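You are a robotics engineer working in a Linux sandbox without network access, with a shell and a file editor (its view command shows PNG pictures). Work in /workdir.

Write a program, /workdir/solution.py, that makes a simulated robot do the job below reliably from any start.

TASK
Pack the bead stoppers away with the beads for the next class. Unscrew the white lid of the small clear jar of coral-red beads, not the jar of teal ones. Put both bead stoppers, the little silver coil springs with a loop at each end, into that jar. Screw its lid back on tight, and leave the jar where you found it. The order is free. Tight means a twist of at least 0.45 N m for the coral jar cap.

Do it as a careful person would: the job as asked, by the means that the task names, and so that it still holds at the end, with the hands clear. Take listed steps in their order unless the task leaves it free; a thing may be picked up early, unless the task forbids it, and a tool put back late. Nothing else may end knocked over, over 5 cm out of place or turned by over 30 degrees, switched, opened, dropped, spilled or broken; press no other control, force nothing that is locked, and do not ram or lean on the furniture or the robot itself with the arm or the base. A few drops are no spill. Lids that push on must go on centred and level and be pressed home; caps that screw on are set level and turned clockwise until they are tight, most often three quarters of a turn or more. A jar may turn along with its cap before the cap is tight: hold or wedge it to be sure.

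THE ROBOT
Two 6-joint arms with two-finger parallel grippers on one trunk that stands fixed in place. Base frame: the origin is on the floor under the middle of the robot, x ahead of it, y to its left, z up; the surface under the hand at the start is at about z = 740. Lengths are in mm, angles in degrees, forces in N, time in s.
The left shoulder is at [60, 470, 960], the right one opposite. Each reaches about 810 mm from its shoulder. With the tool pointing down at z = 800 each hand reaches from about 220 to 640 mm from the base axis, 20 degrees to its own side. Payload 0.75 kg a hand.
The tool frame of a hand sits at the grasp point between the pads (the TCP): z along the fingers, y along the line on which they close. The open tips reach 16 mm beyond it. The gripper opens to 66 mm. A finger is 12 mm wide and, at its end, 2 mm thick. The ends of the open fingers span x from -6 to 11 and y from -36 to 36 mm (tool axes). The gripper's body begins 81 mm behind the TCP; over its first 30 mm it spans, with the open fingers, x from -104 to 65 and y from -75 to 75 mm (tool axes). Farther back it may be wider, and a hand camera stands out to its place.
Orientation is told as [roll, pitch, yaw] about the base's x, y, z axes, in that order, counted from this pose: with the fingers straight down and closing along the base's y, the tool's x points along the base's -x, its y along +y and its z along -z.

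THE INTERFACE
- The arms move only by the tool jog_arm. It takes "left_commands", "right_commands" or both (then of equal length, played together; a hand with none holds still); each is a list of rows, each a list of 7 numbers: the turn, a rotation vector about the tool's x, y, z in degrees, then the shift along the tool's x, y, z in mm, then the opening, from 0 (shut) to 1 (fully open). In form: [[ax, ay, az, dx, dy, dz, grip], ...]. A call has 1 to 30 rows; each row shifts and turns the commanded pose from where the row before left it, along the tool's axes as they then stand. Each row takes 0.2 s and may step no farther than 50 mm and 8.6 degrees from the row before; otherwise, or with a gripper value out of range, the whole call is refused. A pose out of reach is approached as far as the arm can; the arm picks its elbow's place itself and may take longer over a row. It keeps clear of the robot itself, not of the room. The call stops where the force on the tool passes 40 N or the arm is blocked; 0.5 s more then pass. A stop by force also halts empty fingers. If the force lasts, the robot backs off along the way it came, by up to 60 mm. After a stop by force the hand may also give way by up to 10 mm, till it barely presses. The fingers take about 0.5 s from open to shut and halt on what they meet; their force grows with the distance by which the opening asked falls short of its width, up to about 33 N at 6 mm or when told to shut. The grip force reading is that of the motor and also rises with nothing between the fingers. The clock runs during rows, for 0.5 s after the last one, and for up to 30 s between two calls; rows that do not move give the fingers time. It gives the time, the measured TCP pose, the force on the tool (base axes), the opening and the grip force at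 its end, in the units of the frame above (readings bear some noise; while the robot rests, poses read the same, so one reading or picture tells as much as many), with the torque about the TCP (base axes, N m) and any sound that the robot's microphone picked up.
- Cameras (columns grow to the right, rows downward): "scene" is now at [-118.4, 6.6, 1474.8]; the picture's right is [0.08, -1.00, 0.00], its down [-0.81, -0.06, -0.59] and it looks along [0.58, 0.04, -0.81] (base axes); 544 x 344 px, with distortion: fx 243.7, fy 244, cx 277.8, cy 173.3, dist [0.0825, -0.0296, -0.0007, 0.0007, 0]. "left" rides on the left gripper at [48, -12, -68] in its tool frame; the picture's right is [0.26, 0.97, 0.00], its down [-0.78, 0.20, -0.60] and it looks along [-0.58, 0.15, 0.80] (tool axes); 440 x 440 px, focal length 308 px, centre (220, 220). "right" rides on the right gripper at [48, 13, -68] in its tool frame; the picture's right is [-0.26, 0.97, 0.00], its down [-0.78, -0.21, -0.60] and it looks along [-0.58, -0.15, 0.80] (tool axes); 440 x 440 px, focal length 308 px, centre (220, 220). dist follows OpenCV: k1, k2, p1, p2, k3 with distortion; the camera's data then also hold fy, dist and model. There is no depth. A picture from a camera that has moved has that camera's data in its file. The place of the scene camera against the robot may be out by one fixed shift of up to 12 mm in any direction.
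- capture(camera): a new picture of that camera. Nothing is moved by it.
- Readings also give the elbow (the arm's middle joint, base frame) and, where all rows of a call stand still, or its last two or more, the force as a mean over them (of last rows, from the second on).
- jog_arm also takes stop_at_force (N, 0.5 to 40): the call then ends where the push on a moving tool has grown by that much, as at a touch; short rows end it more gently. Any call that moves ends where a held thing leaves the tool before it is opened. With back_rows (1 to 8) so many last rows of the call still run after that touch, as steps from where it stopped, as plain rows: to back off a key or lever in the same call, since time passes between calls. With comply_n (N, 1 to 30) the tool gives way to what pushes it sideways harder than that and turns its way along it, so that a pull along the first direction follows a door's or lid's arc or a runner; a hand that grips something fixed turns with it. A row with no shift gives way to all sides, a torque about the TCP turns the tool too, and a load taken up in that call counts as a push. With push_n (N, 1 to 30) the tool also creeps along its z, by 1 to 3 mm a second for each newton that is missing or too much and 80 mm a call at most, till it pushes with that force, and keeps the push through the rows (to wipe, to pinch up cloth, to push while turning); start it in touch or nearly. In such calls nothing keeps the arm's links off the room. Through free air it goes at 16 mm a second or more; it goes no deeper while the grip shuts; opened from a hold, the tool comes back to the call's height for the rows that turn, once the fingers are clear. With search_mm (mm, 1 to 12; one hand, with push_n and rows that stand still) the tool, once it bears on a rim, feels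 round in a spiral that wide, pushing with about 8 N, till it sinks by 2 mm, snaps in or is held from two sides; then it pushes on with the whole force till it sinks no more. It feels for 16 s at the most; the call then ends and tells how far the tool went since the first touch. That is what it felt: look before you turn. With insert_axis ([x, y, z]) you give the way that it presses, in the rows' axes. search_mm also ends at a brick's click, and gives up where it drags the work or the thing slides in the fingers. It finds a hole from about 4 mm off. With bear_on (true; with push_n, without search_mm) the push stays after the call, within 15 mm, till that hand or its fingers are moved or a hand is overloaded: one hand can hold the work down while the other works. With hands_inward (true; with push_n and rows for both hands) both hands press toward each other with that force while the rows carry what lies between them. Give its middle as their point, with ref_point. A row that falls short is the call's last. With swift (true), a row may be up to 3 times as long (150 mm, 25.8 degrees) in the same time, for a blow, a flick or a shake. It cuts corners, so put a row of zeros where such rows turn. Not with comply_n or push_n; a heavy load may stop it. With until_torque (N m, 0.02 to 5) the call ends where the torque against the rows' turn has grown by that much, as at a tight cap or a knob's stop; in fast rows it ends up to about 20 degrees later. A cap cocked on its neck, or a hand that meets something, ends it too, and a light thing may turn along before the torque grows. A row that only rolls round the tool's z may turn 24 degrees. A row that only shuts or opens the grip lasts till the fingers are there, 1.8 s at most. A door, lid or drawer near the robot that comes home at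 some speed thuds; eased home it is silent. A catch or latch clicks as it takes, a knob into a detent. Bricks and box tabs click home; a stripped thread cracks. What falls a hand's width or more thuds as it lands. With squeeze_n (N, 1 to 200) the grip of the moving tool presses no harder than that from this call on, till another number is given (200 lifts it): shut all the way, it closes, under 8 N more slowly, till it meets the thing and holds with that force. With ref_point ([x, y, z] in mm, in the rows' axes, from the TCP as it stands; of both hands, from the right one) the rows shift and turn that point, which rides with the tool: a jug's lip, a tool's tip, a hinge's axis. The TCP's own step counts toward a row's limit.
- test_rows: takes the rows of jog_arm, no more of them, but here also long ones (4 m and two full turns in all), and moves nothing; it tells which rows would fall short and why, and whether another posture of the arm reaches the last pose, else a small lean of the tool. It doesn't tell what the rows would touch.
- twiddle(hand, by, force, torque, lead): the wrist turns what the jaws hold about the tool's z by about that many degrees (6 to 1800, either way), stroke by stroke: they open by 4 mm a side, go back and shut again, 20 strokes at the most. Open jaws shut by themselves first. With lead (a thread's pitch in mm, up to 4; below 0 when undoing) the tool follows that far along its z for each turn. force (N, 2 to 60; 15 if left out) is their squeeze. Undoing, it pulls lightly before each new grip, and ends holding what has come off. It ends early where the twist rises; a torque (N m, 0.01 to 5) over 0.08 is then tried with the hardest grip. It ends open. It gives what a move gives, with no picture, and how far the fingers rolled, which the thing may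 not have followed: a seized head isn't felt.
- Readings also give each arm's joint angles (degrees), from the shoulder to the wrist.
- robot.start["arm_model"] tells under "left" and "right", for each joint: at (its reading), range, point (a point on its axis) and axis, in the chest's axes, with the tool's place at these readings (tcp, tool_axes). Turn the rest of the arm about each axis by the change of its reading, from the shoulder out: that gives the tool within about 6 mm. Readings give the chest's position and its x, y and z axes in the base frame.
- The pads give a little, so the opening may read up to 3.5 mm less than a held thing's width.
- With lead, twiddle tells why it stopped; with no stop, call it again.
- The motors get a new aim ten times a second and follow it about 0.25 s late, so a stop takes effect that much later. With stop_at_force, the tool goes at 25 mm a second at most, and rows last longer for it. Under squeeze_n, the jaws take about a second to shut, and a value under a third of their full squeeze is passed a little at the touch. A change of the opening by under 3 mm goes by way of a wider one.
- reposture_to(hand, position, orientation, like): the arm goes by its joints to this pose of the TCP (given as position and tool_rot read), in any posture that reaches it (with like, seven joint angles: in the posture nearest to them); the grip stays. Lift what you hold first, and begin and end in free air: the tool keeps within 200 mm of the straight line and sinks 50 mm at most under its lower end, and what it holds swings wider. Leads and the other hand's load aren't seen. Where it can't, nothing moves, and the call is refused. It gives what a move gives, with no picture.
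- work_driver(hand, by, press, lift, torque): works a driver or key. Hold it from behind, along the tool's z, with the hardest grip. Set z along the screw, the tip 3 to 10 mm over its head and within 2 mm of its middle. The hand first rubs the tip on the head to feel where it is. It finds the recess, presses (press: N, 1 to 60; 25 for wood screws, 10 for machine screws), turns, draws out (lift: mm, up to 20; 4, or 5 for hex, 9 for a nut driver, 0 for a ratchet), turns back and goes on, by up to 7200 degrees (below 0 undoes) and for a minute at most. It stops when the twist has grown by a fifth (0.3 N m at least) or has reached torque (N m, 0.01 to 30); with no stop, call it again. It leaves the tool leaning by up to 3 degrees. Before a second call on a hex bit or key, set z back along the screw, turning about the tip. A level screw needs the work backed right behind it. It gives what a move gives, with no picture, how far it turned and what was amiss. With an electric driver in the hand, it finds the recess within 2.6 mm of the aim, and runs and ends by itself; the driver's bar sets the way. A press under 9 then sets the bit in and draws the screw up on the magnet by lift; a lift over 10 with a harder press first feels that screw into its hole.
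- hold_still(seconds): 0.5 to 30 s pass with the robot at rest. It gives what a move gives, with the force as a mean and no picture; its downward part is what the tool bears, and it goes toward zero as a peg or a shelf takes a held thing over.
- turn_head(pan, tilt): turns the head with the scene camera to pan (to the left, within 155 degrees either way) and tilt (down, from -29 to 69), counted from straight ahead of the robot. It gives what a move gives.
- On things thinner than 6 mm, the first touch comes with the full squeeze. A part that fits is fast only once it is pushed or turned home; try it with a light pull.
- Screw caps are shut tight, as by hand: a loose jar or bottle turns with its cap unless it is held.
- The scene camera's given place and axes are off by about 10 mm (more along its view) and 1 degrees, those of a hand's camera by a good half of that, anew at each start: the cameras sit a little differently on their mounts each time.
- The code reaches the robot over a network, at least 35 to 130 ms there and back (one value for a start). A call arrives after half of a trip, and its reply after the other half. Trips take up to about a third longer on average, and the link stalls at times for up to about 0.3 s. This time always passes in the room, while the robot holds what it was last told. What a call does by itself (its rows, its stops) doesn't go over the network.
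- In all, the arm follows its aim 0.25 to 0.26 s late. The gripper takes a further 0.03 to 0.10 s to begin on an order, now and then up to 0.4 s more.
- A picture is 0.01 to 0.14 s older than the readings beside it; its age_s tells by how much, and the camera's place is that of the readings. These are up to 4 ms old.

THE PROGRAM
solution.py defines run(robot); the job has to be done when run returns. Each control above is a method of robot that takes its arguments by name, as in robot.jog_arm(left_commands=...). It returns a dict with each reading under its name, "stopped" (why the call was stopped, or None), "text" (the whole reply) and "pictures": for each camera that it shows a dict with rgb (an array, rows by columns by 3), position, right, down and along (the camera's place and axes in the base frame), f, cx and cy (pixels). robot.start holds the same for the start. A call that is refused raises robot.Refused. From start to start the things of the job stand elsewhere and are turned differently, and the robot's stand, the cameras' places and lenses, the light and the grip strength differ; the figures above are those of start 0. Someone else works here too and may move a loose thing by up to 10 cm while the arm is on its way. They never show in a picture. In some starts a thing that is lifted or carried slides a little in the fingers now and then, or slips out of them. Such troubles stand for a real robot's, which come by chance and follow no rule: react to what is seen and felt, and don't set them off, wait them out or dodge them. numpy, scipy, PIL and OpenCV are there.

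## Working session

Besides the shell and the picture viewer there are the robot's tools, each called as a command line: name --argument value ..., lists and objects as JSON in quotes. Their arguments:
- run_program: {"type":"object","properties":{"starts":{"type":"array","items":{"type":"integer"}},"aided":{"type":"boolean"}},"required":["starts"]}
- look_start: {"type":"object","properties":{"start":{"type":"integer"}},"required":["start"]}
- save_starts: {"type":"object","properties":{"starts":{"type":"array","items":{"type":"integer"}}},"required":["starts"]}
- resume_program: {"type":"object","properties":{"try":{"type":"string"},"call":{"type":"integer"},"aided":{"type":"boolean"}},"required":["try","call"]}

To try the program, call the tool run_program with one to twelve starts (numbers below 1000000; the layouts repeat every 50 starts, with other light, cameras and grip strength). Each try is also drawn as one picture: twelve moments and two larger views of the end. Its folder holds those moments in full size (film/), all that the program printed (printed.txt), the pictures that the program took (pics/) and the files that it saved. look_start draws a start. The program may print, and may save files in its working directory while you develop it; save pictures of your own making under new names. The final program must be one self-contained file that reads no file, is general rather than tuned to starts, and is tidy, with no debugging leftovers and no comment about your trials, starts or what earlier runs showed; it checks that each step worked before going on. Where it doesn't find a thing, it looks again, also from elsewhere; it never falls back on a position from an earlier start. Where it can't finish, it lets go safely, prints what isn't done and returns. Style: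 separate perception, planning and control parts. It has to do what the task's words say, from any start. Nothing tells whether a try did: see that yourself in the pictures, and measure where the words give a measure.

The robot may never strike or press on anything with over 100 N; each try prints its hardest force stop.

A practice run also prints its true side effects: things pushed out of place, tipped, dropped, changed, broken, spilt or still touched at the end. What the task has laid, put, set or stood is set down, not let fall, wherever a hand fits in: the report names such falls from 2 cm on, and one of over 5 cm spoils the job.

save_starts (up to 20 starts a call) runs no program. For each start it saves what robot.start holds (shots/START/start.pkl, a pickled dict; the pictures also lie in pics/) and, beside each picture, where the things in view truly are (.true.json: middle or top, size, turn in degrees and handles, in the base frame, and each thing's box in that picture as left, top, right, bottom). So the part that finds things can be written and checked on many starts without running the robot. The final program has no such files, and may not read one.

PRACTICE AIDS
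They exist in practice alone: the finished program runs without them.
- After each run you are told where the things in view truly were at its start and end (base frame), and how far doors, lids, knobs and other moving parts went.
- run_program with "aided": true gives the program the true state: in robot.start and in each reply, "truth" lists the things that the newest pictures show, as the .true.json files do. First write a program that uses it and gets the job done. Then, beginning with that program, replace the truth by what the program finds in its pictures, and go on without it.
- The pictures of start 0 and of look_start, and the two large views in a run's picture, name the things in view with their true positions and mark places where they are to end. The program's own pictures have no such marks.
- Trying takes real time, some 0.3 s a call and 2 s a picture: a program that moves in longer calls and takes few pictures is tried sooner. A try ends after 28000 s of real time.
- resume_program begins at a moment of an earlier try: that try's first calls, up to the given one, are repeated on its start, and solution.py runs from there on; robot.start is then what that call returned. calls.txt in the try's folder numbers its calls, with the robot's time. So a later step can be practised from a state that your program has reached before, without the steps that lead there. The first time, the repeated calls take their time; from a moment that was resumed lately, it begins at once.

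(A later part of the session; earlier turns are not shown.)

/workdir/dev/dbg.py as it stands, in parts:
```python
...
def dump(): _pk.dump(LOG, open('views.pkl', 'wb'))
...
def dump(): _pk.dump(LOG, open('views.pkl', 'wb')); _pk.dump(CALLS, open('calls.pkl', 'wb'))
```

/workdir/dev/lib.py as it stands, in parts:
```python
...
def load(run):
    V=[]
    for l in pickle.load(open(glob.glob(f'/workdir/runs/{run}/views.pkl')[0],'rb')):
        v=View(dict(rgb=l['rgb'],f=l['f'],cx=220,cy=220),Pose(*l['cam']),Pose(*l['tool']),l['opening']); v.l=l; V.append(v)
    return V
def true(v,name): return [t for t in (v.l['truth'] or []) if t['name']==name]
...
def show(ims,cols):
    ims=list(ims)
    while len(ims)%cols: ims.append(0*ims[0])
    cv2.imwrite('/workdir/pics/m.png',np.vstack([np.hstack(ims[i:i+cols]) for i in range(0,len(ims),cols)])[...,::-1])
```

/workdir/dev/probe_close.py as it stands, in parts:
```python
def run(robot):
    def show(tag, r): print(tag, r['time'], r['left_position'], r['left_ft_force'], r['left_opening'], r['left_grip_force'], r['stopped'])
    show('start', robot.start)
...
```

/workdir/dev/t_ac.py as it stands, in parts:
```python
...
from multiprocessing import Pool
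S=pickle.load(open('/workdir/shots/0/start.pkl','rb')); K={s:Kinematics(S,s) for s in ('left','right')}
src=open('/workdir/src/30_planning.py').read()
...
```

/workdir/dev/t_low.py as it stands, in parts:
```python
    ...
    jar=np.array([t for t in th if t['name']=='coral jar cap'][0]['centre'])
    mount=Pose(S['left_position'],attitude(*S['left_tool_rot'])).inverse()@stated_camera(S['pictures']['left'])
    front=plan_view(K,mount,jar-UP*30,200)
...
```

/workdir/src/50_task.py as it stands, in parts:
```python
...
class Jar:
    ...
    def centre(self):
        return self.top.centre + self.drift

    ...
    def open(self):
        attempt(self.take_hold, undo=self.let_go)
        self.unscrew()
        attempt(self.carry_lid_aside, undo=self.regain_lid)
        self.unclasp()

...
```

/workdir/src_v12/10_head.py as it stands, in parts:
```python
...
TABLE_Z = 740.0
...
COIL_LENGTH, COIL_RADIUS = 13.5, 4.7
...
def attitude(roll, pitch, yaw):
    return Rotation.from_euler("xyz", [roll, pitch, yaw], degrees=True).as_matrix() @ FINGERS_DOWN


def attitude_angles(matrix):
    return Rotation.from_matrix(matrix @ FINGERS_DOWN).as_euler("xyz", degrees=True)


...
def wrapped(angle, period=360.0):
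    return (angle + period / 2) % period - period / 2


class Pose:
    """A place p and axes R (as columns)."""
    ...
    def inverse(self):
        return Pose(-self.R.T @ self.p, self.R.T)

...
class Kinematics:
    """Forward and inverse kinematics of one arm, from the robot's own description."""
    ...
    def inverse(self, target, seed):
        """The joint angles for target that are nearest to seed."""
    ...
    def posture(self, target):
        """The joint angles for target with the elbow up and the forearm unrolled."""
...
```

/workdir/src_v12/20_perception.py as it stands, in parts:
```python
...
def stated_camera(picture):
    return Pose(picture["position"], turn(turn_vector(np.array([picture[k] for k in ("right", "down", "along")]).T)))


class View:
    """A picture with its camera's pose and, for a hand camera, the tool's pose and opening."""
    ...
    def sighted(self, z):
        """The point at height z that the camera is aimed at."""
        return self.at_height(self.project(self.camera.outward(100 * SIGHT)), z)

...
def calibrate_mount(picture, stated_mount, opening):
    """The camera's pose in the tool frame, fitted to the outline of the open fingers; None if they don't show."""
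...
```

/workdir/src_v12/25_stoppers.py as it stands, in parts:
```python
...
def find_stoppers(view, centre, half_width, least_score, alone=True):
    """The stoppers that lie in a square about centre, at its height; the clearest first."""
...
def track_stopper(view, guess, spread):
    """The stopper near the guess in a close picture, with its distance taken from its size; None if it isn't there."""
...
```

View /workdir/pics/m.png

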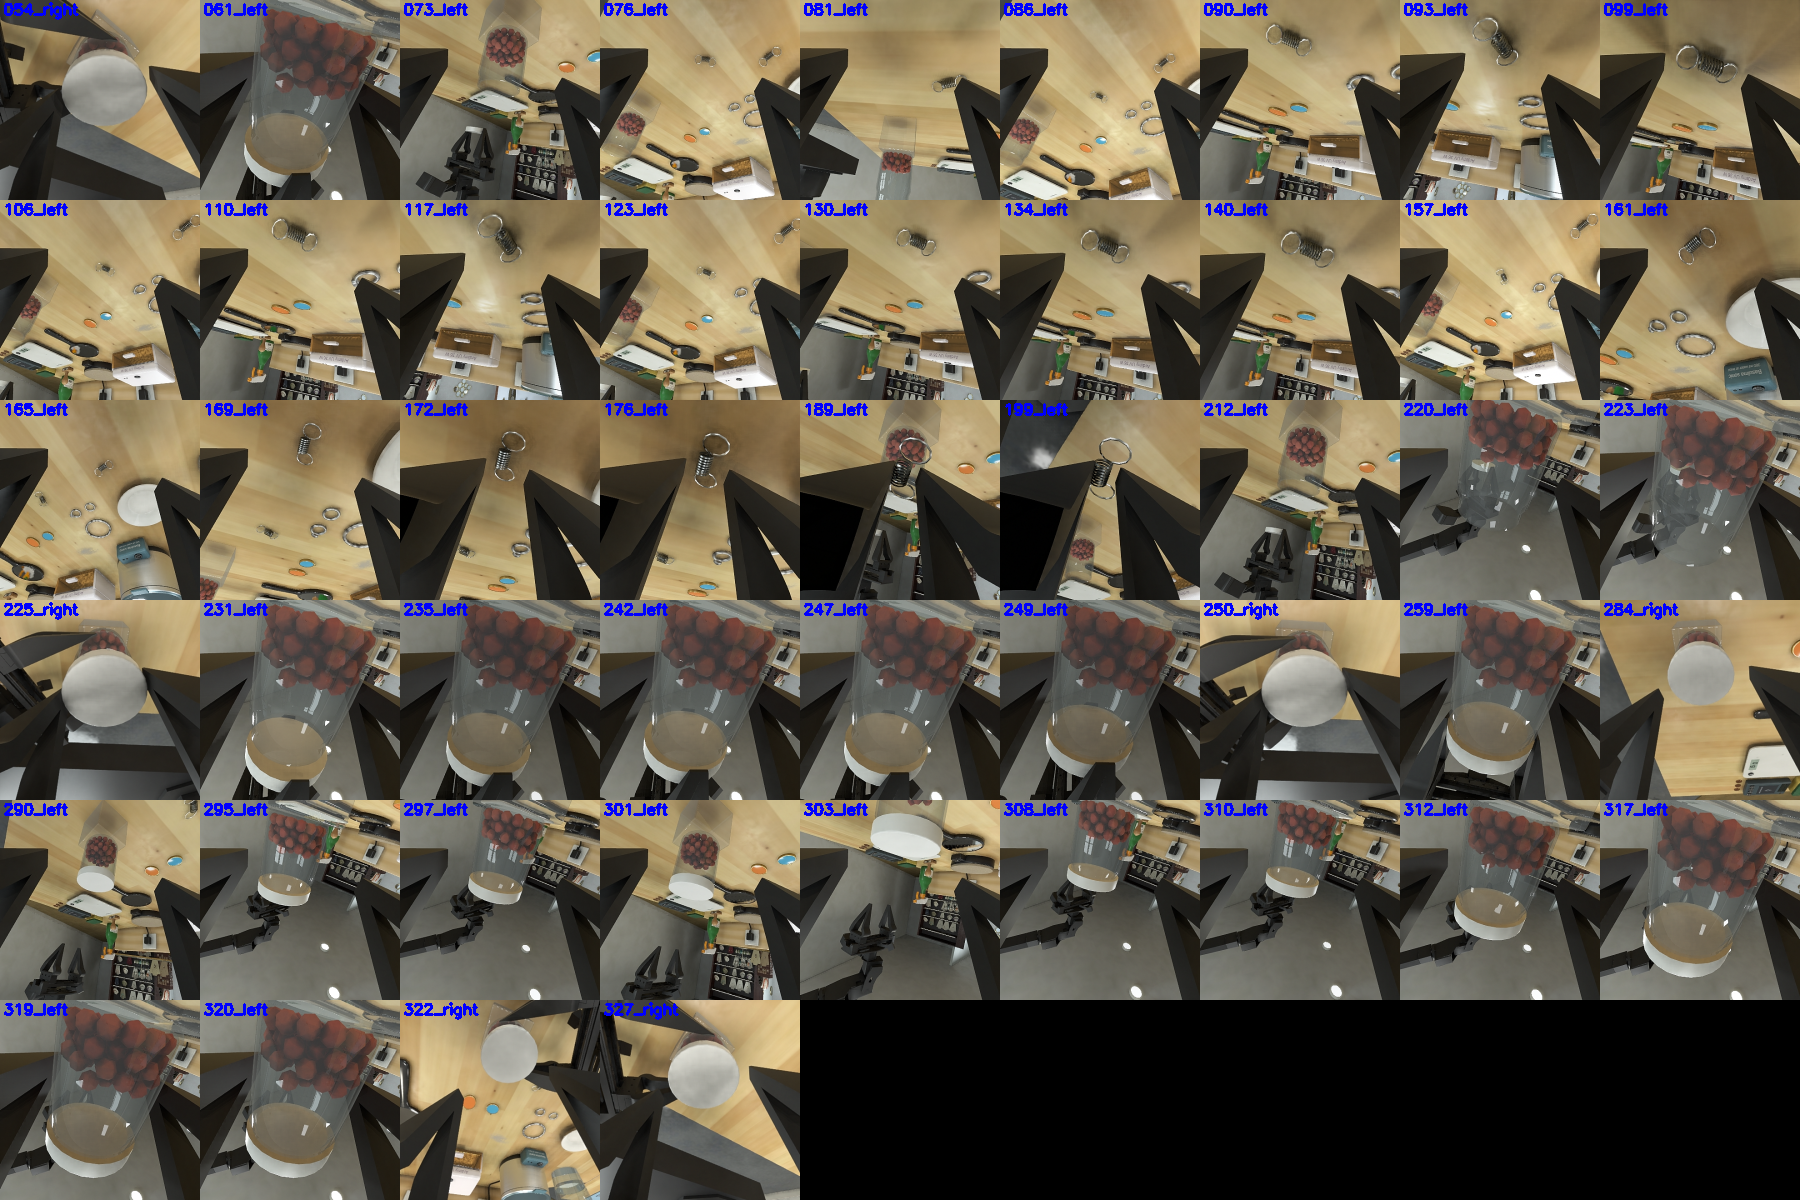

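```bash
cd /workdir && sed -n 55,175p runs/056_start197/calls.txt | tr '\n' ';' ; ./build.sh src/50_task.py dev/dbg.py dev/trace.py; cat src/25_stoppers.py
```

```text
55 100.6 s jog_arm;56 102.2 s jog_arm;57 103.7 s jog_arm;58 103.8 s capture;59 106.3 s jog_arm;60 106.5 s capture;61 111.3 s jog_arm;62 113.8 s jog_arm;63 115.2 s jog_arm;64 115.4 s capture;65 118.1 s jog_arm;66 119.1 s jog_arm;67 122.6 s jog_arm;68 122.8 s capture;69 126.7 s jog_arm;70 129.1 s jog_arm;71 129.3 s capture;72 132.0 s jog_arm;73 134.4 s jog_arm;74 134.6 s capture;75 138.6 s jog_arm;76 140.0 s jog_arm;77 141.6 s jog_arm;78 143.0 s jog_arm;79 143.2 s capture;80 145.8 s jog_arm;81 147.9 s jog_arm;82 150.2 s jog_arm;83 151.4 s jog_arm;84 153.6 s jog_arm;85 153.7 s capture;86 157.2 s jog_arm;87 159.7 s jog_arm;88 159.8 s capture;89 162.7 s jog_arm;90 165.2 s jog_arm;91 166.6 s jog_arm;92 168.1 s jog_arm;93 169.6 s jog_arm;94 169.7 s capture;95 172.1 s jog_arm;96 174.5 s jog_arm;97 175.8 s jog_arm;98 178.7 s jog_arm;99 178.8 s capture;100 182.3 s jog_arm;101 184.5 s jog_arm;102 186.0 s jog_arm;103 187.4 s jog_arm;104 189.1 s jog_arm;105 189.2 s capture;106 192.2 s jog_arm;107 194.0 s jog_arm;108 195.5 s jog_arm;109 195.6 s capture;110 198.7 s jog_arm;111 200.1 s jog_arm;112 201.6 s jog_arm;113 203.0 s jog_arm;114 203.2 s capture;115 206.1 s jog_arm;116 207.6 s jog_arm;117 209.1 s jog_arm;118 210.5 s jog_arm;119 212.4 s jog_arm;120 214.0 s jog_arm;121 217.9 s jog_arm;122 218.9 s jog_arm;123 220.2 s jog_arm;124 222.2 s jog_arm;125 224.7 s jog_arm;126 226.0 s jog_arm;127 226.9 s reposture_to;128 229.0 s jog_arm;129 229.1 s capture;130 232.5 s jog_arm;131 235.0 s jog_arm;132 235.1 s capture;133 238.5 s jog_arm;134 239.6 s jog_arm;135 241.7 s jog_arm;136 241.8 s capture;137 245.8 s jog_arm;138 248.1 s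 jog_arm;139 248.2 s capture;140 251.1 s jog_arm;141 252.9 s jog_arm;142 253.2 s capture;143 256.3 s jog_arm;144 257.7 s jog_arm;145 259.2 s jog_arm;146 259.3 s capture;147 262.1 s jog_arm;148 264.0 s jog_arm;149 265.7 s jog_arm;150 267.3 s jog_arm;151 268.9 s jog_arm;152 270.9 s jog_arm;153 272.4 s jog_arm;154 273.3 s reposture_to;155 277.6 s jog_arm;156 279.1 s jog_arm;157 279.2 s capture;158 281.4 s jog_arm;159 283.3 s jog_arm;160 284.9 s jog_arm;161 286.6 s jog_arm;162 288.0 s jog_arm;163 289.5 s jog_arm;164 291.1 s jog_arm;165 294.4 s jog_arm;166 294.6 s capture;167 296.3 s jog_arm;168 298.8 s jog_arm;169 300.4 s jog_arm;170 302.9 s jog_arm;171 304.1 s jog_arm;172 306.2 s jog_arm;173 308.7 s jog_arm;174 309.9 s jog_arm;175 310.8 s reposture_to;1922 solution.py


# --- The stoppers ----------------------------------------------------------------------------------------------------

class Stopper:
    """The middle of a stopper's coil, the bearing of its axis and how well the picture fits a stopper."""

    def __init__(self, centre, heading, score):
        self.centre, self.heading, self.score = np.array(centre, float), heading, score


def stopper_filters(heading, pitch, size, upward=None):
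    """Filters at pitch mm a pixel: for each half of the coil, for each loop and for the bare table around them.

    For a stopper that stands on edge, upward is the shift in the picture that one mm of height makes.
    """
    half = int(25 * size / pitch)
    axes = turn(UP * heading)[:2, :2]
    spots = np.stack(np.mgrid[-half:half + 1, -half:half + 1][::-1], -1) * pitch / size @ axes
    along, across = spots[..., 0], spots[..., 1]
    loop_way = np.array([0.0, 1.0]) if upward is None else upward @ axes

    def mean_over(weight):
        return (weight / weight.sum()).astype(np.float32)

    def soft(distance):
        return np.clip(0.5 - distance / pitch, 0, 1)

    off_coil = np.maximum(np.abs(along) - COIL_LENGTH / 2, np.abs(across) - COIL_RADIUS)
    beside_coil = mean_over(soft(np.abs(off_coil - 2.6) - 1.6))
    around = (off_coil > 4) & (np.hypot(along / 25, (across - 2) / 18) < 1)
    coils, loops = [], []
    for end in (-1, 1):
        c, s, _ = ring(1.0, 72).T
        wire = np.c_[end * LOOP_ALONG + LOOP_RADII[0] * c, LOOP_ACROSS + LOOP_RADII[1] * s] @ [[1.0, 0.0], loop_way]
        off_wire = np.minimum(cKDTree(wire).query(spots, distance_upper_bound=5)[0], 5)
        beyond = (off_coil > 1.5) & (end * along > 0)
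        coils.append(mean_over(soft(off_coil + 0.4) * soft(-end * along)) - beside_coil)
        loops.append(mean_over(np.exp(-(off_wire / 0.9) ** 2) * beyond) -
                     mean_over(soft(np.abs(off_wire - 2.8) - 0.9) * beyond))
        around &= off_wire > 3
    return coils, loops, mean_over(around)


class TopView:
    """A square of a level plane as seen from above: how dark and how metallic each spot is against the wood."""

    def __init__(self, view, centre, half_width, pitch):
        steps = np.arange(-half_width, half_width + pitch / 2, pitch)
        self.points = centre + np.stack([*np.meshgrid(steps, steps), np.zeros((len(steps),) * 2)], -1)
        self.pitch, self.upward = pitch, (centre - view.camera.p)[:2] / (view.camera.p[2] - centre[2])
        pixels = view.project(self.points).astype(np.float32)
        clear = cv2.remap(view.clear_mask(2).astype(np.uint8), pixels, None, cv2.INTER_NEAREST) > 0
        clear &= view.camera.inward(self.points)[..., 2] > 30
        rgb = cv2.remap(view.rgb, pixels, None, cv2.INTER_LINEAR, borderMode=cv2.BORDER_REPLICATE)
        rgb[~clear] = np.median(rgb[clear], 0) if clear.any() else 0
        wood = cv2.medianBlur(rgb.astype(np.uint8), 2 * int(14 / pitch) + 1).astype(np.float32) + 5
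        ratio = (rgb + 5) / wood
        self.dark = np.clip(1 - ratio[..., 0], -0.1, 0.7) * clear
        self.metal = np.clip(ratio[..., 2] - ratio[..., 0], -0.05, 0.4) * clear
        self.clutter = np.where(clear, np.clip(np.abs(self.dark) + np.abs(self.metal) - 0.08, 0, 0.4), 0.2)
        self.on_wood = clear & (wood[..., 0] > 1.08 * wood[..., 2])

    def score(self, heading, size=1.0, on_edge=False, alone=False):
        """How well each spot fits a stopper at that heading; with alone, one that has bare table all around it."""
        coils, loops, around = stopper_filters(heading, self.pitch, size, self.upward if on_edge else None)
        coil = np.minimum(*[cv2.filter2D(self.dark + 0.7 * self.metal, -1, half) for half in coils])
        loop = np.minimum(*[cv2.filter2D(self.metal, -1, wire) for wire in loops])
        score = np.sqrt(np.clip(coil, 0, None) * np.clip(loop + 0.01, 0, None))
        return (score - 1.5 * cv2.filter2D(self.clutter, -1, around) if alone else score) * self.on_wood


def find_stoppers(view, centre, half_width, least_score, alone=True):
    """The stoppers that lie in a square about centre, at its height; the clearest first."""
    top = TopView(view, centre, half_width + 25, 1.0 if half_width > 70 else 0.6)
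    headings = np.arange(0, 360, 15)
    scores = np.array([top.score(heading, alone=alone) for heading in headings])
    best, found = scores.max(0) * (np.abs(top.points - centre).max(2) <= half_width), []
    while best.max() > least_score:
        spot = np.unravel_index(best.argmax(), best.shape)
        found.append(Stopper(top.points[spot], headings[scores[(slice(None), *spot)].argmax()], best[spot]))
        best[np.linalg.norm(top.points - top.points[spot], axis=2) < 11] = 0
    return found


def track_stopper(view, guess, spread):
    """The stopper near the guess in a close picture, with its distance taken from its size; None if it isn't there."""
    found = find_stoppers(view, guess.centre, spread, 0.08, alone=False)
    if not found:
        return None
    turned = np.abs(wrapped(np.array([stopper.heading for stopper in found]) - guess.heading, 180))
    rough = found[int(np.argmax([stopper.score for stopper in found] * (2 - np.minimum(turned, 30) / 30)))]
    top = TopView(view, rough.centre, 34, 0.4)
    near = np.linalg.norm(top.points - rough.centre, axis=2) < 5

    def fit(heading, size, on_edge):
        score = top.score(heading, size, on_edge) * near
        return score.max(), heading, size, on_edge, np.unravel_index(score.argmax(), score.shape)

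    best = max(fit(rough.heading, 1.0, False), *(fit(heading, 1.0, True) for heading in range(0, 180, 15)))
    for sizes, turns in ((np.arange(0.88, 1.13, 0.04), (-9, 0, 9)), (np.arange(0.97, 1.035, 0.01), (-3, 0, 3))):
        _, heading, size, on_edge, _ = best
        best = max(fit(heading + a, size * b, on_edge) for a in turns for b in sizes)
    score, heading, size, _, spot = best
    z = np.clip(view.camera.p[2] + (guess.centre[2] - view.camera.p[2]) / size, TABLE_Z + COIL_RADIUS, TABLE_Z + 25)
    return Stopper(view.at_height(view.project(top.points[spot]), z), heading, score) if score > 0.11 else None


def find_bare_spot(view, centre, half_width):
    """The point of a square about centre that has the most bare table around it and is near the centre."""
    top = TopView(view, centre, half_width + 40, 2.0)
    clutter = cv2.blur(np.where(top.on_wood, top.clutter, 0.4).astype(np.float32), (41, 41))
    cost = clutter + 1e-4 * np.linalg.norm(top.points - centre, axis=2)
    cost[np.abs(top.points - centre).max(2) > half_width] = np.inf
    return top.points[np.unravel_index(cost.argmin(), cost.shape)]
```

run_program --starts '[197]' --aided true

```text
start 197: the program ran to its end; ended at 366 s after 205 calls; force stops 0; side effects: none; picture: runs/057_start197/film.png
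truly, at the start (base frame, mm): coral bead jar middle [400.0, -200.0, 836.0], turned -90.0 degrees; spring bead stopper middle [416.0, -16.0, 745.0], turned -143.0 degrees; spring bead stopper middle [483.0, 74.0, 745.0], turned -82.0 degrees; coral jar cap middle [400.0, -200.0, 869.0], turned -90.0 degrees; acrylic block middle [400.0, -200.0, 770.0], turned -90.0 degrees; oval resin pendant middle [580.0, -220.0, 742.0], turned -90.0 degrees; round resin pendant middle [580.0, -160.0, 742.0], turned -90.0 degrees; silver band ring middle [550.0, 0.0, 742.0], turned -90.0 degrees; silver signet ring middle [550.0, -40.0, 744.0], turned -90.0 degrees; repair dish middle [590.0, 110.0, 752.0], turned -90.0 degrees; hand mirror middle [635.0, -365.0, 746.0], turned 0.0 degrees; tool drawer middle [454.0, 42.0, 637.0], slid to 0.0 (shut 0.0, open 340.0)
truly, at the end (base frame, mm): coral bead jar middle [402.0, -198.0, 836.0], turned -89.0 degrees; spring bead stopper middle [407.0, -194.0, 838.0], turned -73.0 degrees; spring bead stopper middle [401.0, -203.0, 833.0], turned -58.0 degrees; coral jar cap middle [402.0, -198.0, 869.0], turned -22.0 degrees; acrylic block middle [401.0, -200.0, 770.0], turned -90.0 degrees; oval resin pendant middle [580.0, -220.0, 742.0], turned -90.0 degrees; round resin pendant middle [580.0, -160.0, 742.0], turned -90.0 degrees; tool drawer middle [454.0, 42.0, 637.0], slid to 0.0 (shut 0.0, open 340.0); silver bangle middle [620.0, -20.0, 743.0], turned -90.0 degrees; repair dish middle [590.0, 110.0, 752.0], turned -90.0 degrees; hand mirror middle [635.0, -365.0, 746.0], turned 0.0 degrees; bead dish middle [565.0, 260.0, 757.0], turned -90.0 degrees; packing drawer middle [454.0, -487.0, 637.0], slid to 0.0 (shut 0.0, open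 340.0)
truly, parts that move: tool drawer slides from 0 (shut) to 340 (open) mm: 0 at the start, 0 to 0 on the way, 0 at the end; bead scale tare button slides from 0 (shut) to 2 (open) mm: -0 at the start, -0 to -0 on the way, -0 at the end; packing drawer slides from 0 (shut) to 340 (open) mm: 0 at the start, 0 to 0 on the way, 0 at the end; 10 dollar key slides from 0 (shut) to 2 (open) mm: -0 at the start, -0 to -0 on the way, -0 at the end; lamp timer key slides from 0 (shut) to 2 (open) mm: -0 at the start, -0 to -0 on the way, -0 at the end; lamp tray slides from 0 (shut) to 100 (open) mm: 0 at the start, 0 to 0 on the way, 0 at the end; cleaner start key slides from 0 (shut) to 2 (open) mm: -0 at the start, -0 to -0 on the way, -0 at the end; turntable key slides from 0 (shut) to 2 (open) mm: -0 at the start, -0 to -0 on the way, -0 at the end
Both stoppers are in the jar and its lid is tight.
```

```bash
cd /workdir && ./build.sh src/50_task.py && md5sum solution.py && awk '/carry_lid_aside/{f=1} f{print} /hold_open/{exit}' runs/057_start197/trace.txt | cut -c1-210
```

```text
1832 solution.py
c3f36b4b74743d30be6a64fe1612600a  solution.py
99 carry_lid_aside  op 51.8/57.1 v15  
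105 open  op 65.8/57.1 v15  
   l settle<2.5 n4 miss[-0.4 -0.3  2.2] q[43.6 57.4] 
115 inspect  [ 403.  -205.7  816.5] op 65.8/57.1 v16 drift[-1.3  0.6  0. ] ead jar[399, -200, 836]y-90t0 jar cap[493, -430, 905]y-158t2 stopper[416, -16, 745]y-143t0
118 note st[489.7  80.1 744.7] h60 s0.12 st[423.7 -13.9 744.7] h225 s0.11 op 65.8/57.1 v17  
   l settle<4.0 n1 miss[-2.2  0.7  1.5] q[49.4 58.9] 
   track st[483.   72.2 750.6] h279 s0.28 [-7.1 -0.7 66.9] v18
126 pinch  op 65.8/57.1 v18  
130 pick  op 65.8/57.2 v18  ead jar[399, -200, 836]y-90t0 jar cap[493, -430, 905]y-157t2 stopper[416, -16, 745]y-143t0 stopper[483, 74, 745]y-82t0
130 try_for  op 65.8/57.2 v18  
135 note st[493.8  76.6 744.7] h285 s0.15 op 65.8/57.2 v19  
   l settle<4.0 n1 miss[ 1.4 -1.4 -1. ] q[52.  53.3] 
   track st[482.7  73.  753. ] h279 s0.29 [ 5.9 -1.3 67.6] v20
   l settle<2.0 n1 miss[-0.1  1.4  0.5] q[54.1 55.2] 
   track st[480.8  72.4 751.1] h282 s0.25 [ 2.4 -2.1 39.9] v21
   l settle<1.5 n4 miss[ 1.5 -0.9  1.8] q[55.4 55.1] 
   track st[480.2  71.  750.2] h282 s0.26 [ 4.2 -2.3 27.9] v22
   l settle<1.4 n4 miss[-0.7 -0.2 -2.3] q[55.7 55.5] 
167 pinch st[480.2  71.  750.2] h282 s0.26 op 14.5/57.2 v22  
171 pick mid[ 4.5  0.  11.1] op 14.5/57.2 v22  ead jar[399, -200, 836]y-90t0 jar cap[493, -430, 906]y-157t1 stopper[416, -16, 745]y-143t0 stopper[481, 72, 789]y-81t5
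171 try_for mid[ 4.5  0.  11.1] op 14.5/57.2 v22  
171 fetch mid[ 4.5  0.  11.1] op 14.5/57.2 v22  
    reposture left 171.2 -> 172.0 moved [ 0. -0.  0.  0. -0.  0.]
   low way 16 rows clearance 51 [480.3  67.7 802.7]
   l settle<2.5 n0 miss[0.9 0.8 0.1] q[43.5 57.8] 
178 inspect  [ 403.1 -206.1  816.5] op 14.5/57.2 v23 drift[-1.2  0.2  0. ] ead jar[399, -200, 836]y-90t0 jar cap[493, -430, 906]y-157t1 stopper[416, -16, 745]y-143t0 stopper[360, -127, 902]y-65t28
   l settle<2.0 n4 miss[-1.2  0.9 -3.1] q[55.3 47.4] 
   l settle<2.5 n2 miss[ 0.5 -1.4  1.8] q[56.9 47.3] 
196 put_in True op 21.2/57.2 v23  
   l settle<2.5 n1 miss[ 0.1 -0.7  2. ] q[43.5 57.5] 
201 inspect  [ 403.1 -205.9  816.5] op 65.6/56.9 v24 drift[-1.2  0.4  0. ] ead jar[399, -200, 836]y-90t0 jar cap[493, -430, 906]y-157t1 stopper[416, -16, 745]y-143t0 stopper[395, -205, 834]y-68t52
201 metal 214.98 op 65.6/56.9 v24  
204 note st[424.4 -14.1 744.7] h225 s0.14 op 65.6/56.9 v25  
   l settle<4.0 n1 miss[-0.7  2.1 -0.2] q[50.3 58.3] 
   track st[416.4 -20.2 747.2] h15 s0.14 [-8.2 -1.2 68.6] v26
   l settle<2.0 n1 miss[ 1.   0.1 -1. ] q[55.5 54.7] 
   track st[414.3 -17.5 750.7] h219 s0.21 [ 0.3 -4.9 32.1] v27
   l settle<1.5 n4 miss[-0.7 -1.2  1.3] q[55.3 56.1] 
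   track st[413.4 -17.  752.3] h219 s0.23 [ 3.5 -3.9 24.5] v28
   l settle<1.4 n1 miss[-0.  -0.8 -1. ] q[55.2 56.5] 
   ## left opening 9.3 -> 8.2 at 236.3 pos [411.0, -17.0, 761.9]
236 pinch st[413.4 -17.  752.3] h219 s0.23 op 8.2/56.9 v28  
240 pick mid[ 1.9 -0.  11.2] op 7.9/56.9 v28  ead jar[399, -200, 836]y-90t0 jar cap[493, -430, 906]y-157t1 stopper[417, -16, 788]y-143t8
240 try_for mid[ 1.9 -0.  11.2] op 7.9/56.9 v28  
240 fetch mid[ 1.9 -0.  11.2] op 7.9/56.9 v28  
    reposture left 239.8 -> 240.7 moved [-0.  -0.   0.2  0.2  0.  -0.2]
   low way 15 rows clearance 50 [411.  -15.7 804.3]
   l settle<2.5 n1 miss[ 1.6  0.3 -1.2] q[43.9 57.2] 
248 inspect  [ 402.9 -205.9  816.5] op 7.9/56.9 v29 drift[-1.4  0.4  0. ] ead jar[399, -200, 836]y-90t0 jar cap[493, -430, 906]y-157t1 stopper[364, -129, 900]y-64t34 stopper[396, -205, 834]y-67t51
   l settle<2.0 n3 miss[-0.3 -0.3  0.1] q[54.7 48.3] 
   l settle<2.5 n1 miss[ 1.7 -0.2 -1.1] q[56.4 48.4] 
263 put_in True op 19.9/56.9 v29  
   l settle<2.5 n1 miss[ 1.2 -0.9  1. ] q[43.8 57.1] 
268 inspect  [ 403.1 -206.   816.5] op 65.8/56.9 v30 drift[-1.3  0.3  0. ] ead jar[399, -200, 836]y-90t0 jar cap[493, -430, 906]y-157t1 stopper[404, -196, 839]y-76t33 stopper[397, -204, 834]y-60t39
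268 metal 307.03 op 65.8/56.9 v30  
268 pack False op 65.8/56.9 v30  
   l settle<2.5 n1 miss[0.3 0.4 1.4] q[43.2 58.1] 
271 inspect  [ 403.3 -206.1  816.5] op 65.8/56.9 v31 drift[-1.   0.2  0. ] ead jar[399, -200, 836]y-90t0 jar cap[493, -430, 906]y-157t1 stopper[404, -196, 838]y-76t32 stopper[397, -204, 834]y-60t39
   l settle<4.0 n1 miss[-0.7 -0.4  1.4] q[51.8 85.4] 
   l settle<1.5 n3 miss[ 0.6  0.4 -0.5] q[58.9 71.2] 
282 centre_by_beads [ 392.9 -199.5  880.9] op 65.8/56.9 v32  
   l settle<1.3 n3 miss[-0.2 -0.1  0.1] q[63.5 61.9] 
289 clasp  op 51.8/56.9 v32  
289 centre_by_beads [ 393.4 -200.9  881.4] op 51.8/56.9 v33  
289 note_seat  op 51.8/56.9 v33  
289 hold_open  op 51.8/56.9 v33  
```

```bash
cd /workdir/dev && cat > t_197.py <<'E'
from lib import *
run='/workdir/runs/056_start197/pics/'
def P(n):
    j=json.load(open(f'{run}{n}_left.json')); j['rgb']=cv2.imread(f'{run}{n}_left.png')[...,::-1].copy(); return j
S=pickle.load(open('/workdir/shots/0/start.pkl','rb')); K=Kinematics(S,'left')
stated=Pose(S['left_position'],attitude(*S['left_tool_rot'])).inverse()@stated_camera(S['pictures']['left'])
mount=calibrate_mount(P('000'),stated,66.0)
ims=[]
for n in '076 081 086 090 093 099 106 110 117 123 130 134 140 157 161 165'.split():
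    j=P(n); tool=stated_camera(j)@stated.inverse()
    v=View(j,tool@mount,tool,66.0)
    q=K.posture(tool)
    c=v.sighted(TABLE_Z+COIL_RADIUS)
    far=tool.p[2]>850 and n in '076 086 106 123 157 165'
    f=find_stoppers(v,c,160 if far else 70,0.06,alone=far)
    t=f and not far and track_stopper(v,f[0],10)
    print(n,'tool',tool.p,'rot',attitude_angles(tool.R),'q',q.round(),[(s.centre.round(),s.heading,round(s.score,2)) for s in f[:3]], t and (t.centre.round(),t.heading,round(t.score,2)))
    im=j['rgb'].copy(); cv2.putText(im,n,(3,16),0,0.6,(0,0,255),2); ims.append(im)
show(ims[1:13],4)
E
python3 t_197.py
```

```text
076 tool [364.7  33.4 932.4] rot [ -3.5  -7.5 -53.5] q [54. 32. 68.  4. 73. -1.] [(array([420., -25., 745.]), np.int64(225), np.float32(0.12)), (array([483.,  66., 745.]), np.int64(285), np.float32(0.12))] False
081 tool [425.    2.7 811.1] rot [  -0.6  -23.7 -104.6] q [ 45.  51.  60.  24.  59. -70.] [(array([467., -71., 745.]), np.int64(60), np.float32(0.12)), (array([472., -81., 745.]), np.int64(30), np.float32(0.06))] (array([466., -71., 745.]), 63, np.float32(0.14))
086 tool [371.2  30.4 934.5] rot [ -3.5  -2.2 -52.8] q [53. 38. 57.  4. 83.  0.] [(array([483.,  66., 745.]), np.int64(285), np.float32(0.14)), (array([473., -75., 745.]), np.int64(210), np.float32(0.11))] False
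090 tool [459.7 -39.8 806.5] rot [ -3.9 -31.5 -49.8] q [51. 51. 64.  6. 34. -4.] [(array([465., -75., 745.]), np.int64(60), np.float32(0.13)), (array([542., -41., 745.]), np.int64(255), np.float32(0.12)), (array([555., -58., 745.]), np.int64(150), np.float32(0.11))] (array([461., -69., 752.]), np.int64(66), np.float32(0.13))
093 tool [455.9 -62.6 786.3] rot [ -4.9 -29.5 -16.4] q [ 58.  61.  47. -20.  48.  51.] [(array([539., -45., 745.]), np.int64(270), np.float32(0.12)), (array([558., -41., 745.]), np.int64(105), np.float32(0.11)), (array([547., -23., 745.]), np.int64(210), np.float32(0.11))] (array([539., -46., 745.]), np.int64(273), np.float32(0.12))
099 tool [459.  -66.2 770.8] rot [ -4.  -31.7 -49.7] q [53. 59. 54.  4. 34. -1.] [(array([497., -61., 745.]), np.int64(150), np.float32(0.11)), (array([526., -73., 745.]), np.int64(165), np.float32(0.1)), (array([466., -71., 745.]), np.int64(60), np.float32(0.1))] (array([494., -58., 747.]), 159, np.float32(0.12))
106 tool [389.2   6.2 924.9] rot [ -3.4 -12.3 -52.3] q [54. 37. 61.  3. 70.  0.] [(array([479.,  65., 745.]), np.int64(285), np.float32(0.14)), (array([471., -76., 745.]), np.int64(210), np.float32(0.1))] False
110 tool [458.6 -44.6 810.3] rot [ -4.1 -31.9 -50.1] q [51. 51. 63.  6. 34. -4.] [(array([465., -75., 745.]), np.int64(60), np.float32(0.13)), (array([542., -42., 745.]), np.int64(255), np.float32(0.12)), (array([554., -59., 745.]), np.int64(150), np.float32(0.11))] (array([461., -69., 752.]), np.int64(66), np.float32(0.14))
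117 tool [455.  -64.4 790.4] rot [ -5.  -30.  -16.5] q [ 58.  61.  47. -21.  48.  51.] [(array([540., -49., 745.]), np.int64(285), np.float32(0.11)), (array([463., -72., 745.]), np.int64(60), np.float32(0.1)), (array([550., -57., 745.]), np.int64(150), np.float32(0.1))] (array([540., -50., 745.]), 66, np.float32(0.13))
123 tool [385.2   7.5 920.1] rot [ -3.4 -12.1 -52.8] q [54. 37. 63.  3. 68. -0.] [(array([479.,  65., 745.]), np.int64(285), np.float32(0.16)), (array([472., -76., 745.]), np.int64(210), np.float32(0.12))] False
130 tool [436.4 -47.1 820.3] rot [ -3.8 -32.4 -52. ] q [53. 48. 68.  6. 32. -4.] [(array([466., -74., 745.]), np.int64(60), np.float32(0.13)), (array([542., -49., 745.]), np.int64(285), np.float32(0.09))] (array([459., -67., 756.]), np.int64(72), np.float32(0.14))
134 tool [452.2 -54.3 797.1] rot [ -3.9 -31.8 -48.9] q [53. 53. 61.  3. 34.  0.] [(array([464., -73., 745.]), np.int64(60), np.float32(0.12)), (array([527., -61., 745.]), np.int64(270), np.float32(0.09)), (array([542., -76., 745.]), np.int64(150), np.float32(0.09))] (array([458., -66., 756.]), 90, np.float32(0.13))
140 tool [455.6 -61.1 787.7] rot [ -4.1 -32.3 -48.7] q [53. 56. 59.  4. 33.  0.] [(array([464., -73., 745.]), np.int64(60), np.float32(0.12)), (array([521., -65., 745.]), np.int64(150), np.float32(0.09)), (array([549., -78., 745.]), np.int64(165), np.float32(0.09))] (array([460., -69., 752.]), np.int64(69), np.float32(0.12))
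157 tool [390.    8.3 932.9] rot [ -3.6 -12.  -52.8] q [53. 37. 60.  4. 71. -1.] [(array([478.,  65., 745.]), np.int64(285), np.float32(0.14)), (array([488., -95., 745.]), np.int64(165), np.float32(0.09))] False
161 tool [486.4  81.6 815.6] rot [ -3.6  -6.7 -44.5] q [41. 50. 58.  4. 66. -5.] [(array([483.,  66., 745.]), np.int64(285), np.float32(0.14)), (array([548.,  -1., 745.]), np.int64(240), np.float32(0.1)), (array([560.,   6., 745.]), np.int64(180), np.float32(0.08))] (array([478.,  69., 753.]), 102, np.float32(0.17))
165 tool [428.4 111.2 935. ] rot [ -3.7  -1.3 -42.4] q [43. 33. 66.  4. 80. -0.] [(array([489.,  65., 745.]), np.int64(285), np.float32(0.11)), (array([495., -97., 745.]), np.int64(135), np.float32(0.06))] False
```

View /workdir/pics/m.png

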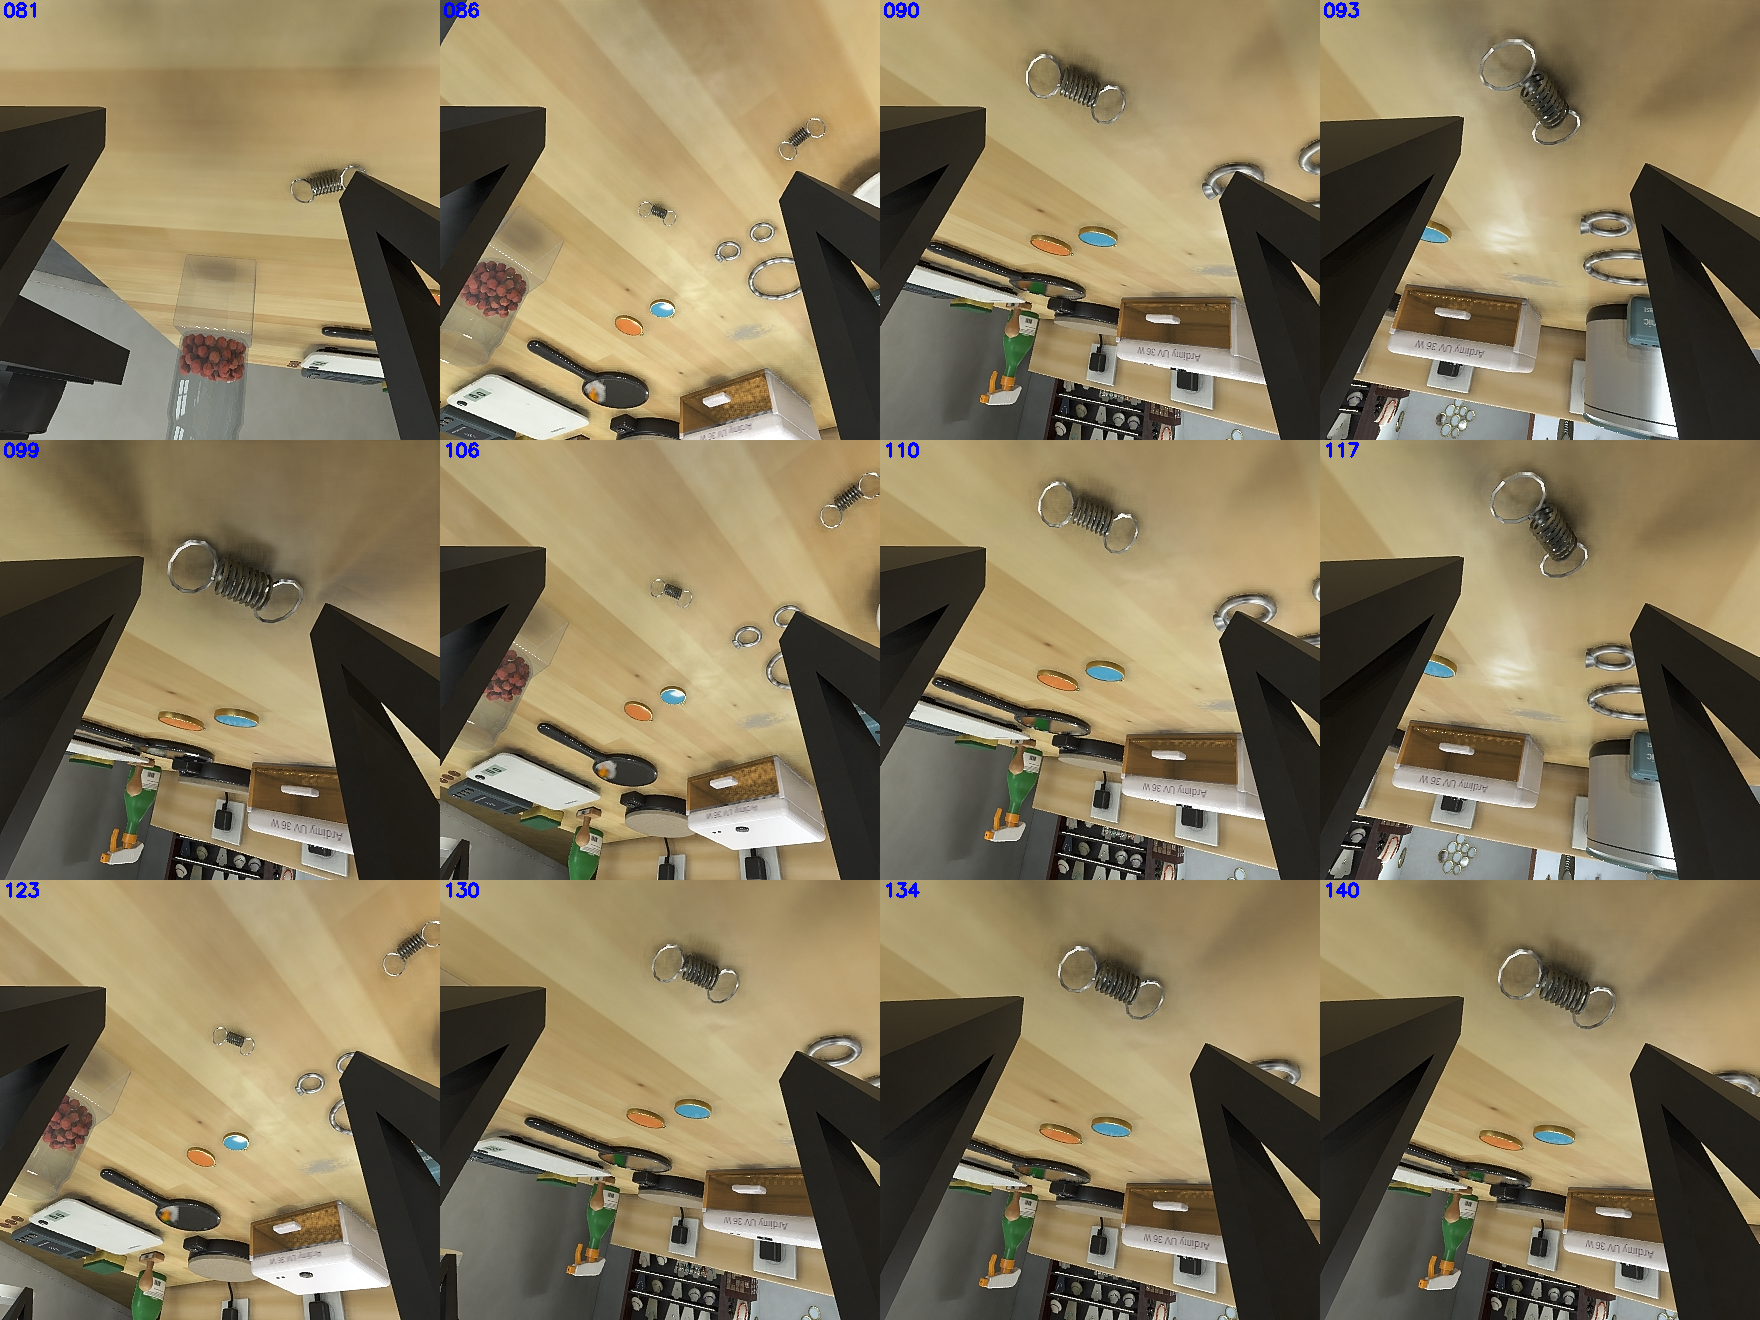

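```bash
cd /workdir/dev && nproc && cat > t_trk.py <<'E'
from lib import *
import re,os
from multiprocessing import Pool
def cases(d):
    if not (os.path.exists(d+'/views.pkl') and os.path.exists(d+'/trace.txt')): return []
    try: V=load(os.path.basename(d))
    except Exception: return []
    out=[]; prev=None; k=0; noted=[]
    for line in open(d+'/trace.txt'):
        if re.match(r'\d+ note',line): noted=[(np.array(c.split(),float),float(h)) for c,h in re.findall(r'st\[([^\]]*)\] h(-?[\d.]+)',line)]
        if re.match(r'\d+ pinch',line): prev=None; k=0
        m=re.match(r'\s+track st\[([^\]]*)\] h(-?[\d.]+) s([\d.]+) .* v(\d+)',line)
        if m:
            c,h,v=np.array(m[1].split(),float),float(m[2]),V[int(m[4])]
            g=prev or (noted[0] if noted else None)
            T=true(v,'spring bead stopper')
            if g and T and k<3:
                t=min(T,key=lambda t:np.linalg.norm(np.array(t['centre'])-c))
                if np.linalg.norm(np.array(t['centre'])-c)<25:
                    l=dict(v.l); l['rgb']=np.asarray(l['rgb'],np.uint8); l['truth']=None
                    out.append(dict(l=l,g=g,spread=(35,10,6)[k],yaw=t['yaw'],tilt=t.get('tilt'),tz=t['centre'][2],c=c,h=h,s=float(m[3]),name=os.path.basename(d),v=int(m[4]),k=k))
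            prev=(c,h); k+=1
    return out
if __name__=='__main__':
    with Pool(2) as P: C=sum(P.map(cases,sorted(glob.glob('/workdir/runs/0[3-5]*_start*'))),[])
    pickle.dump(C,open('trk.pkl','wb'))
    e=np.array([wrapped(c['h']-c['yaw'],180) for c in C]); print(len(C),np.percentile(np.abs(e),[50,90,95,99,100]))
    for c,x in zip(C,e):
        if abs(x)>12: print(c['name'],c['v'],c['k'],'err',round(x),'h',c['h'],'yaw',c['yaw'],'s',c['s'],'z',c['c'][2],'tz',c['tz'],c['tilt'])
E
time python3 t_trk.py
```

```text
2
620 [ 3.  6.  7.  9. 38.]
030_start82 5 2 err -36 h 66.0 yaw 102.0 s 0.16 z 752.3 tz 745.0 0
030_start82 9 2 err -38 h 63.0 yaw 101.0 s 0.17 z 753.0 tz 745.0 0
030_start82 13 2 err -38 h 63.0 yaw 101.0 s 0.15 z 754.3 tz 745.0 0
051_start166 24 0 err 15 h 123.0 yaw -72.0 s 0.22 z 744.7 tz 745.0 0
051_start166 25 1 err 18 h 126.0 yaw -72.0 s 0.17 z 744.7 tz 745.0 0
057_start197 26 0 err -22 h 15.0 yaw -143.0 s 0.14 z 747.2 tz 745.0 0
real	0m11.219s
user	0m4.403s
sys	0m9.668s
```

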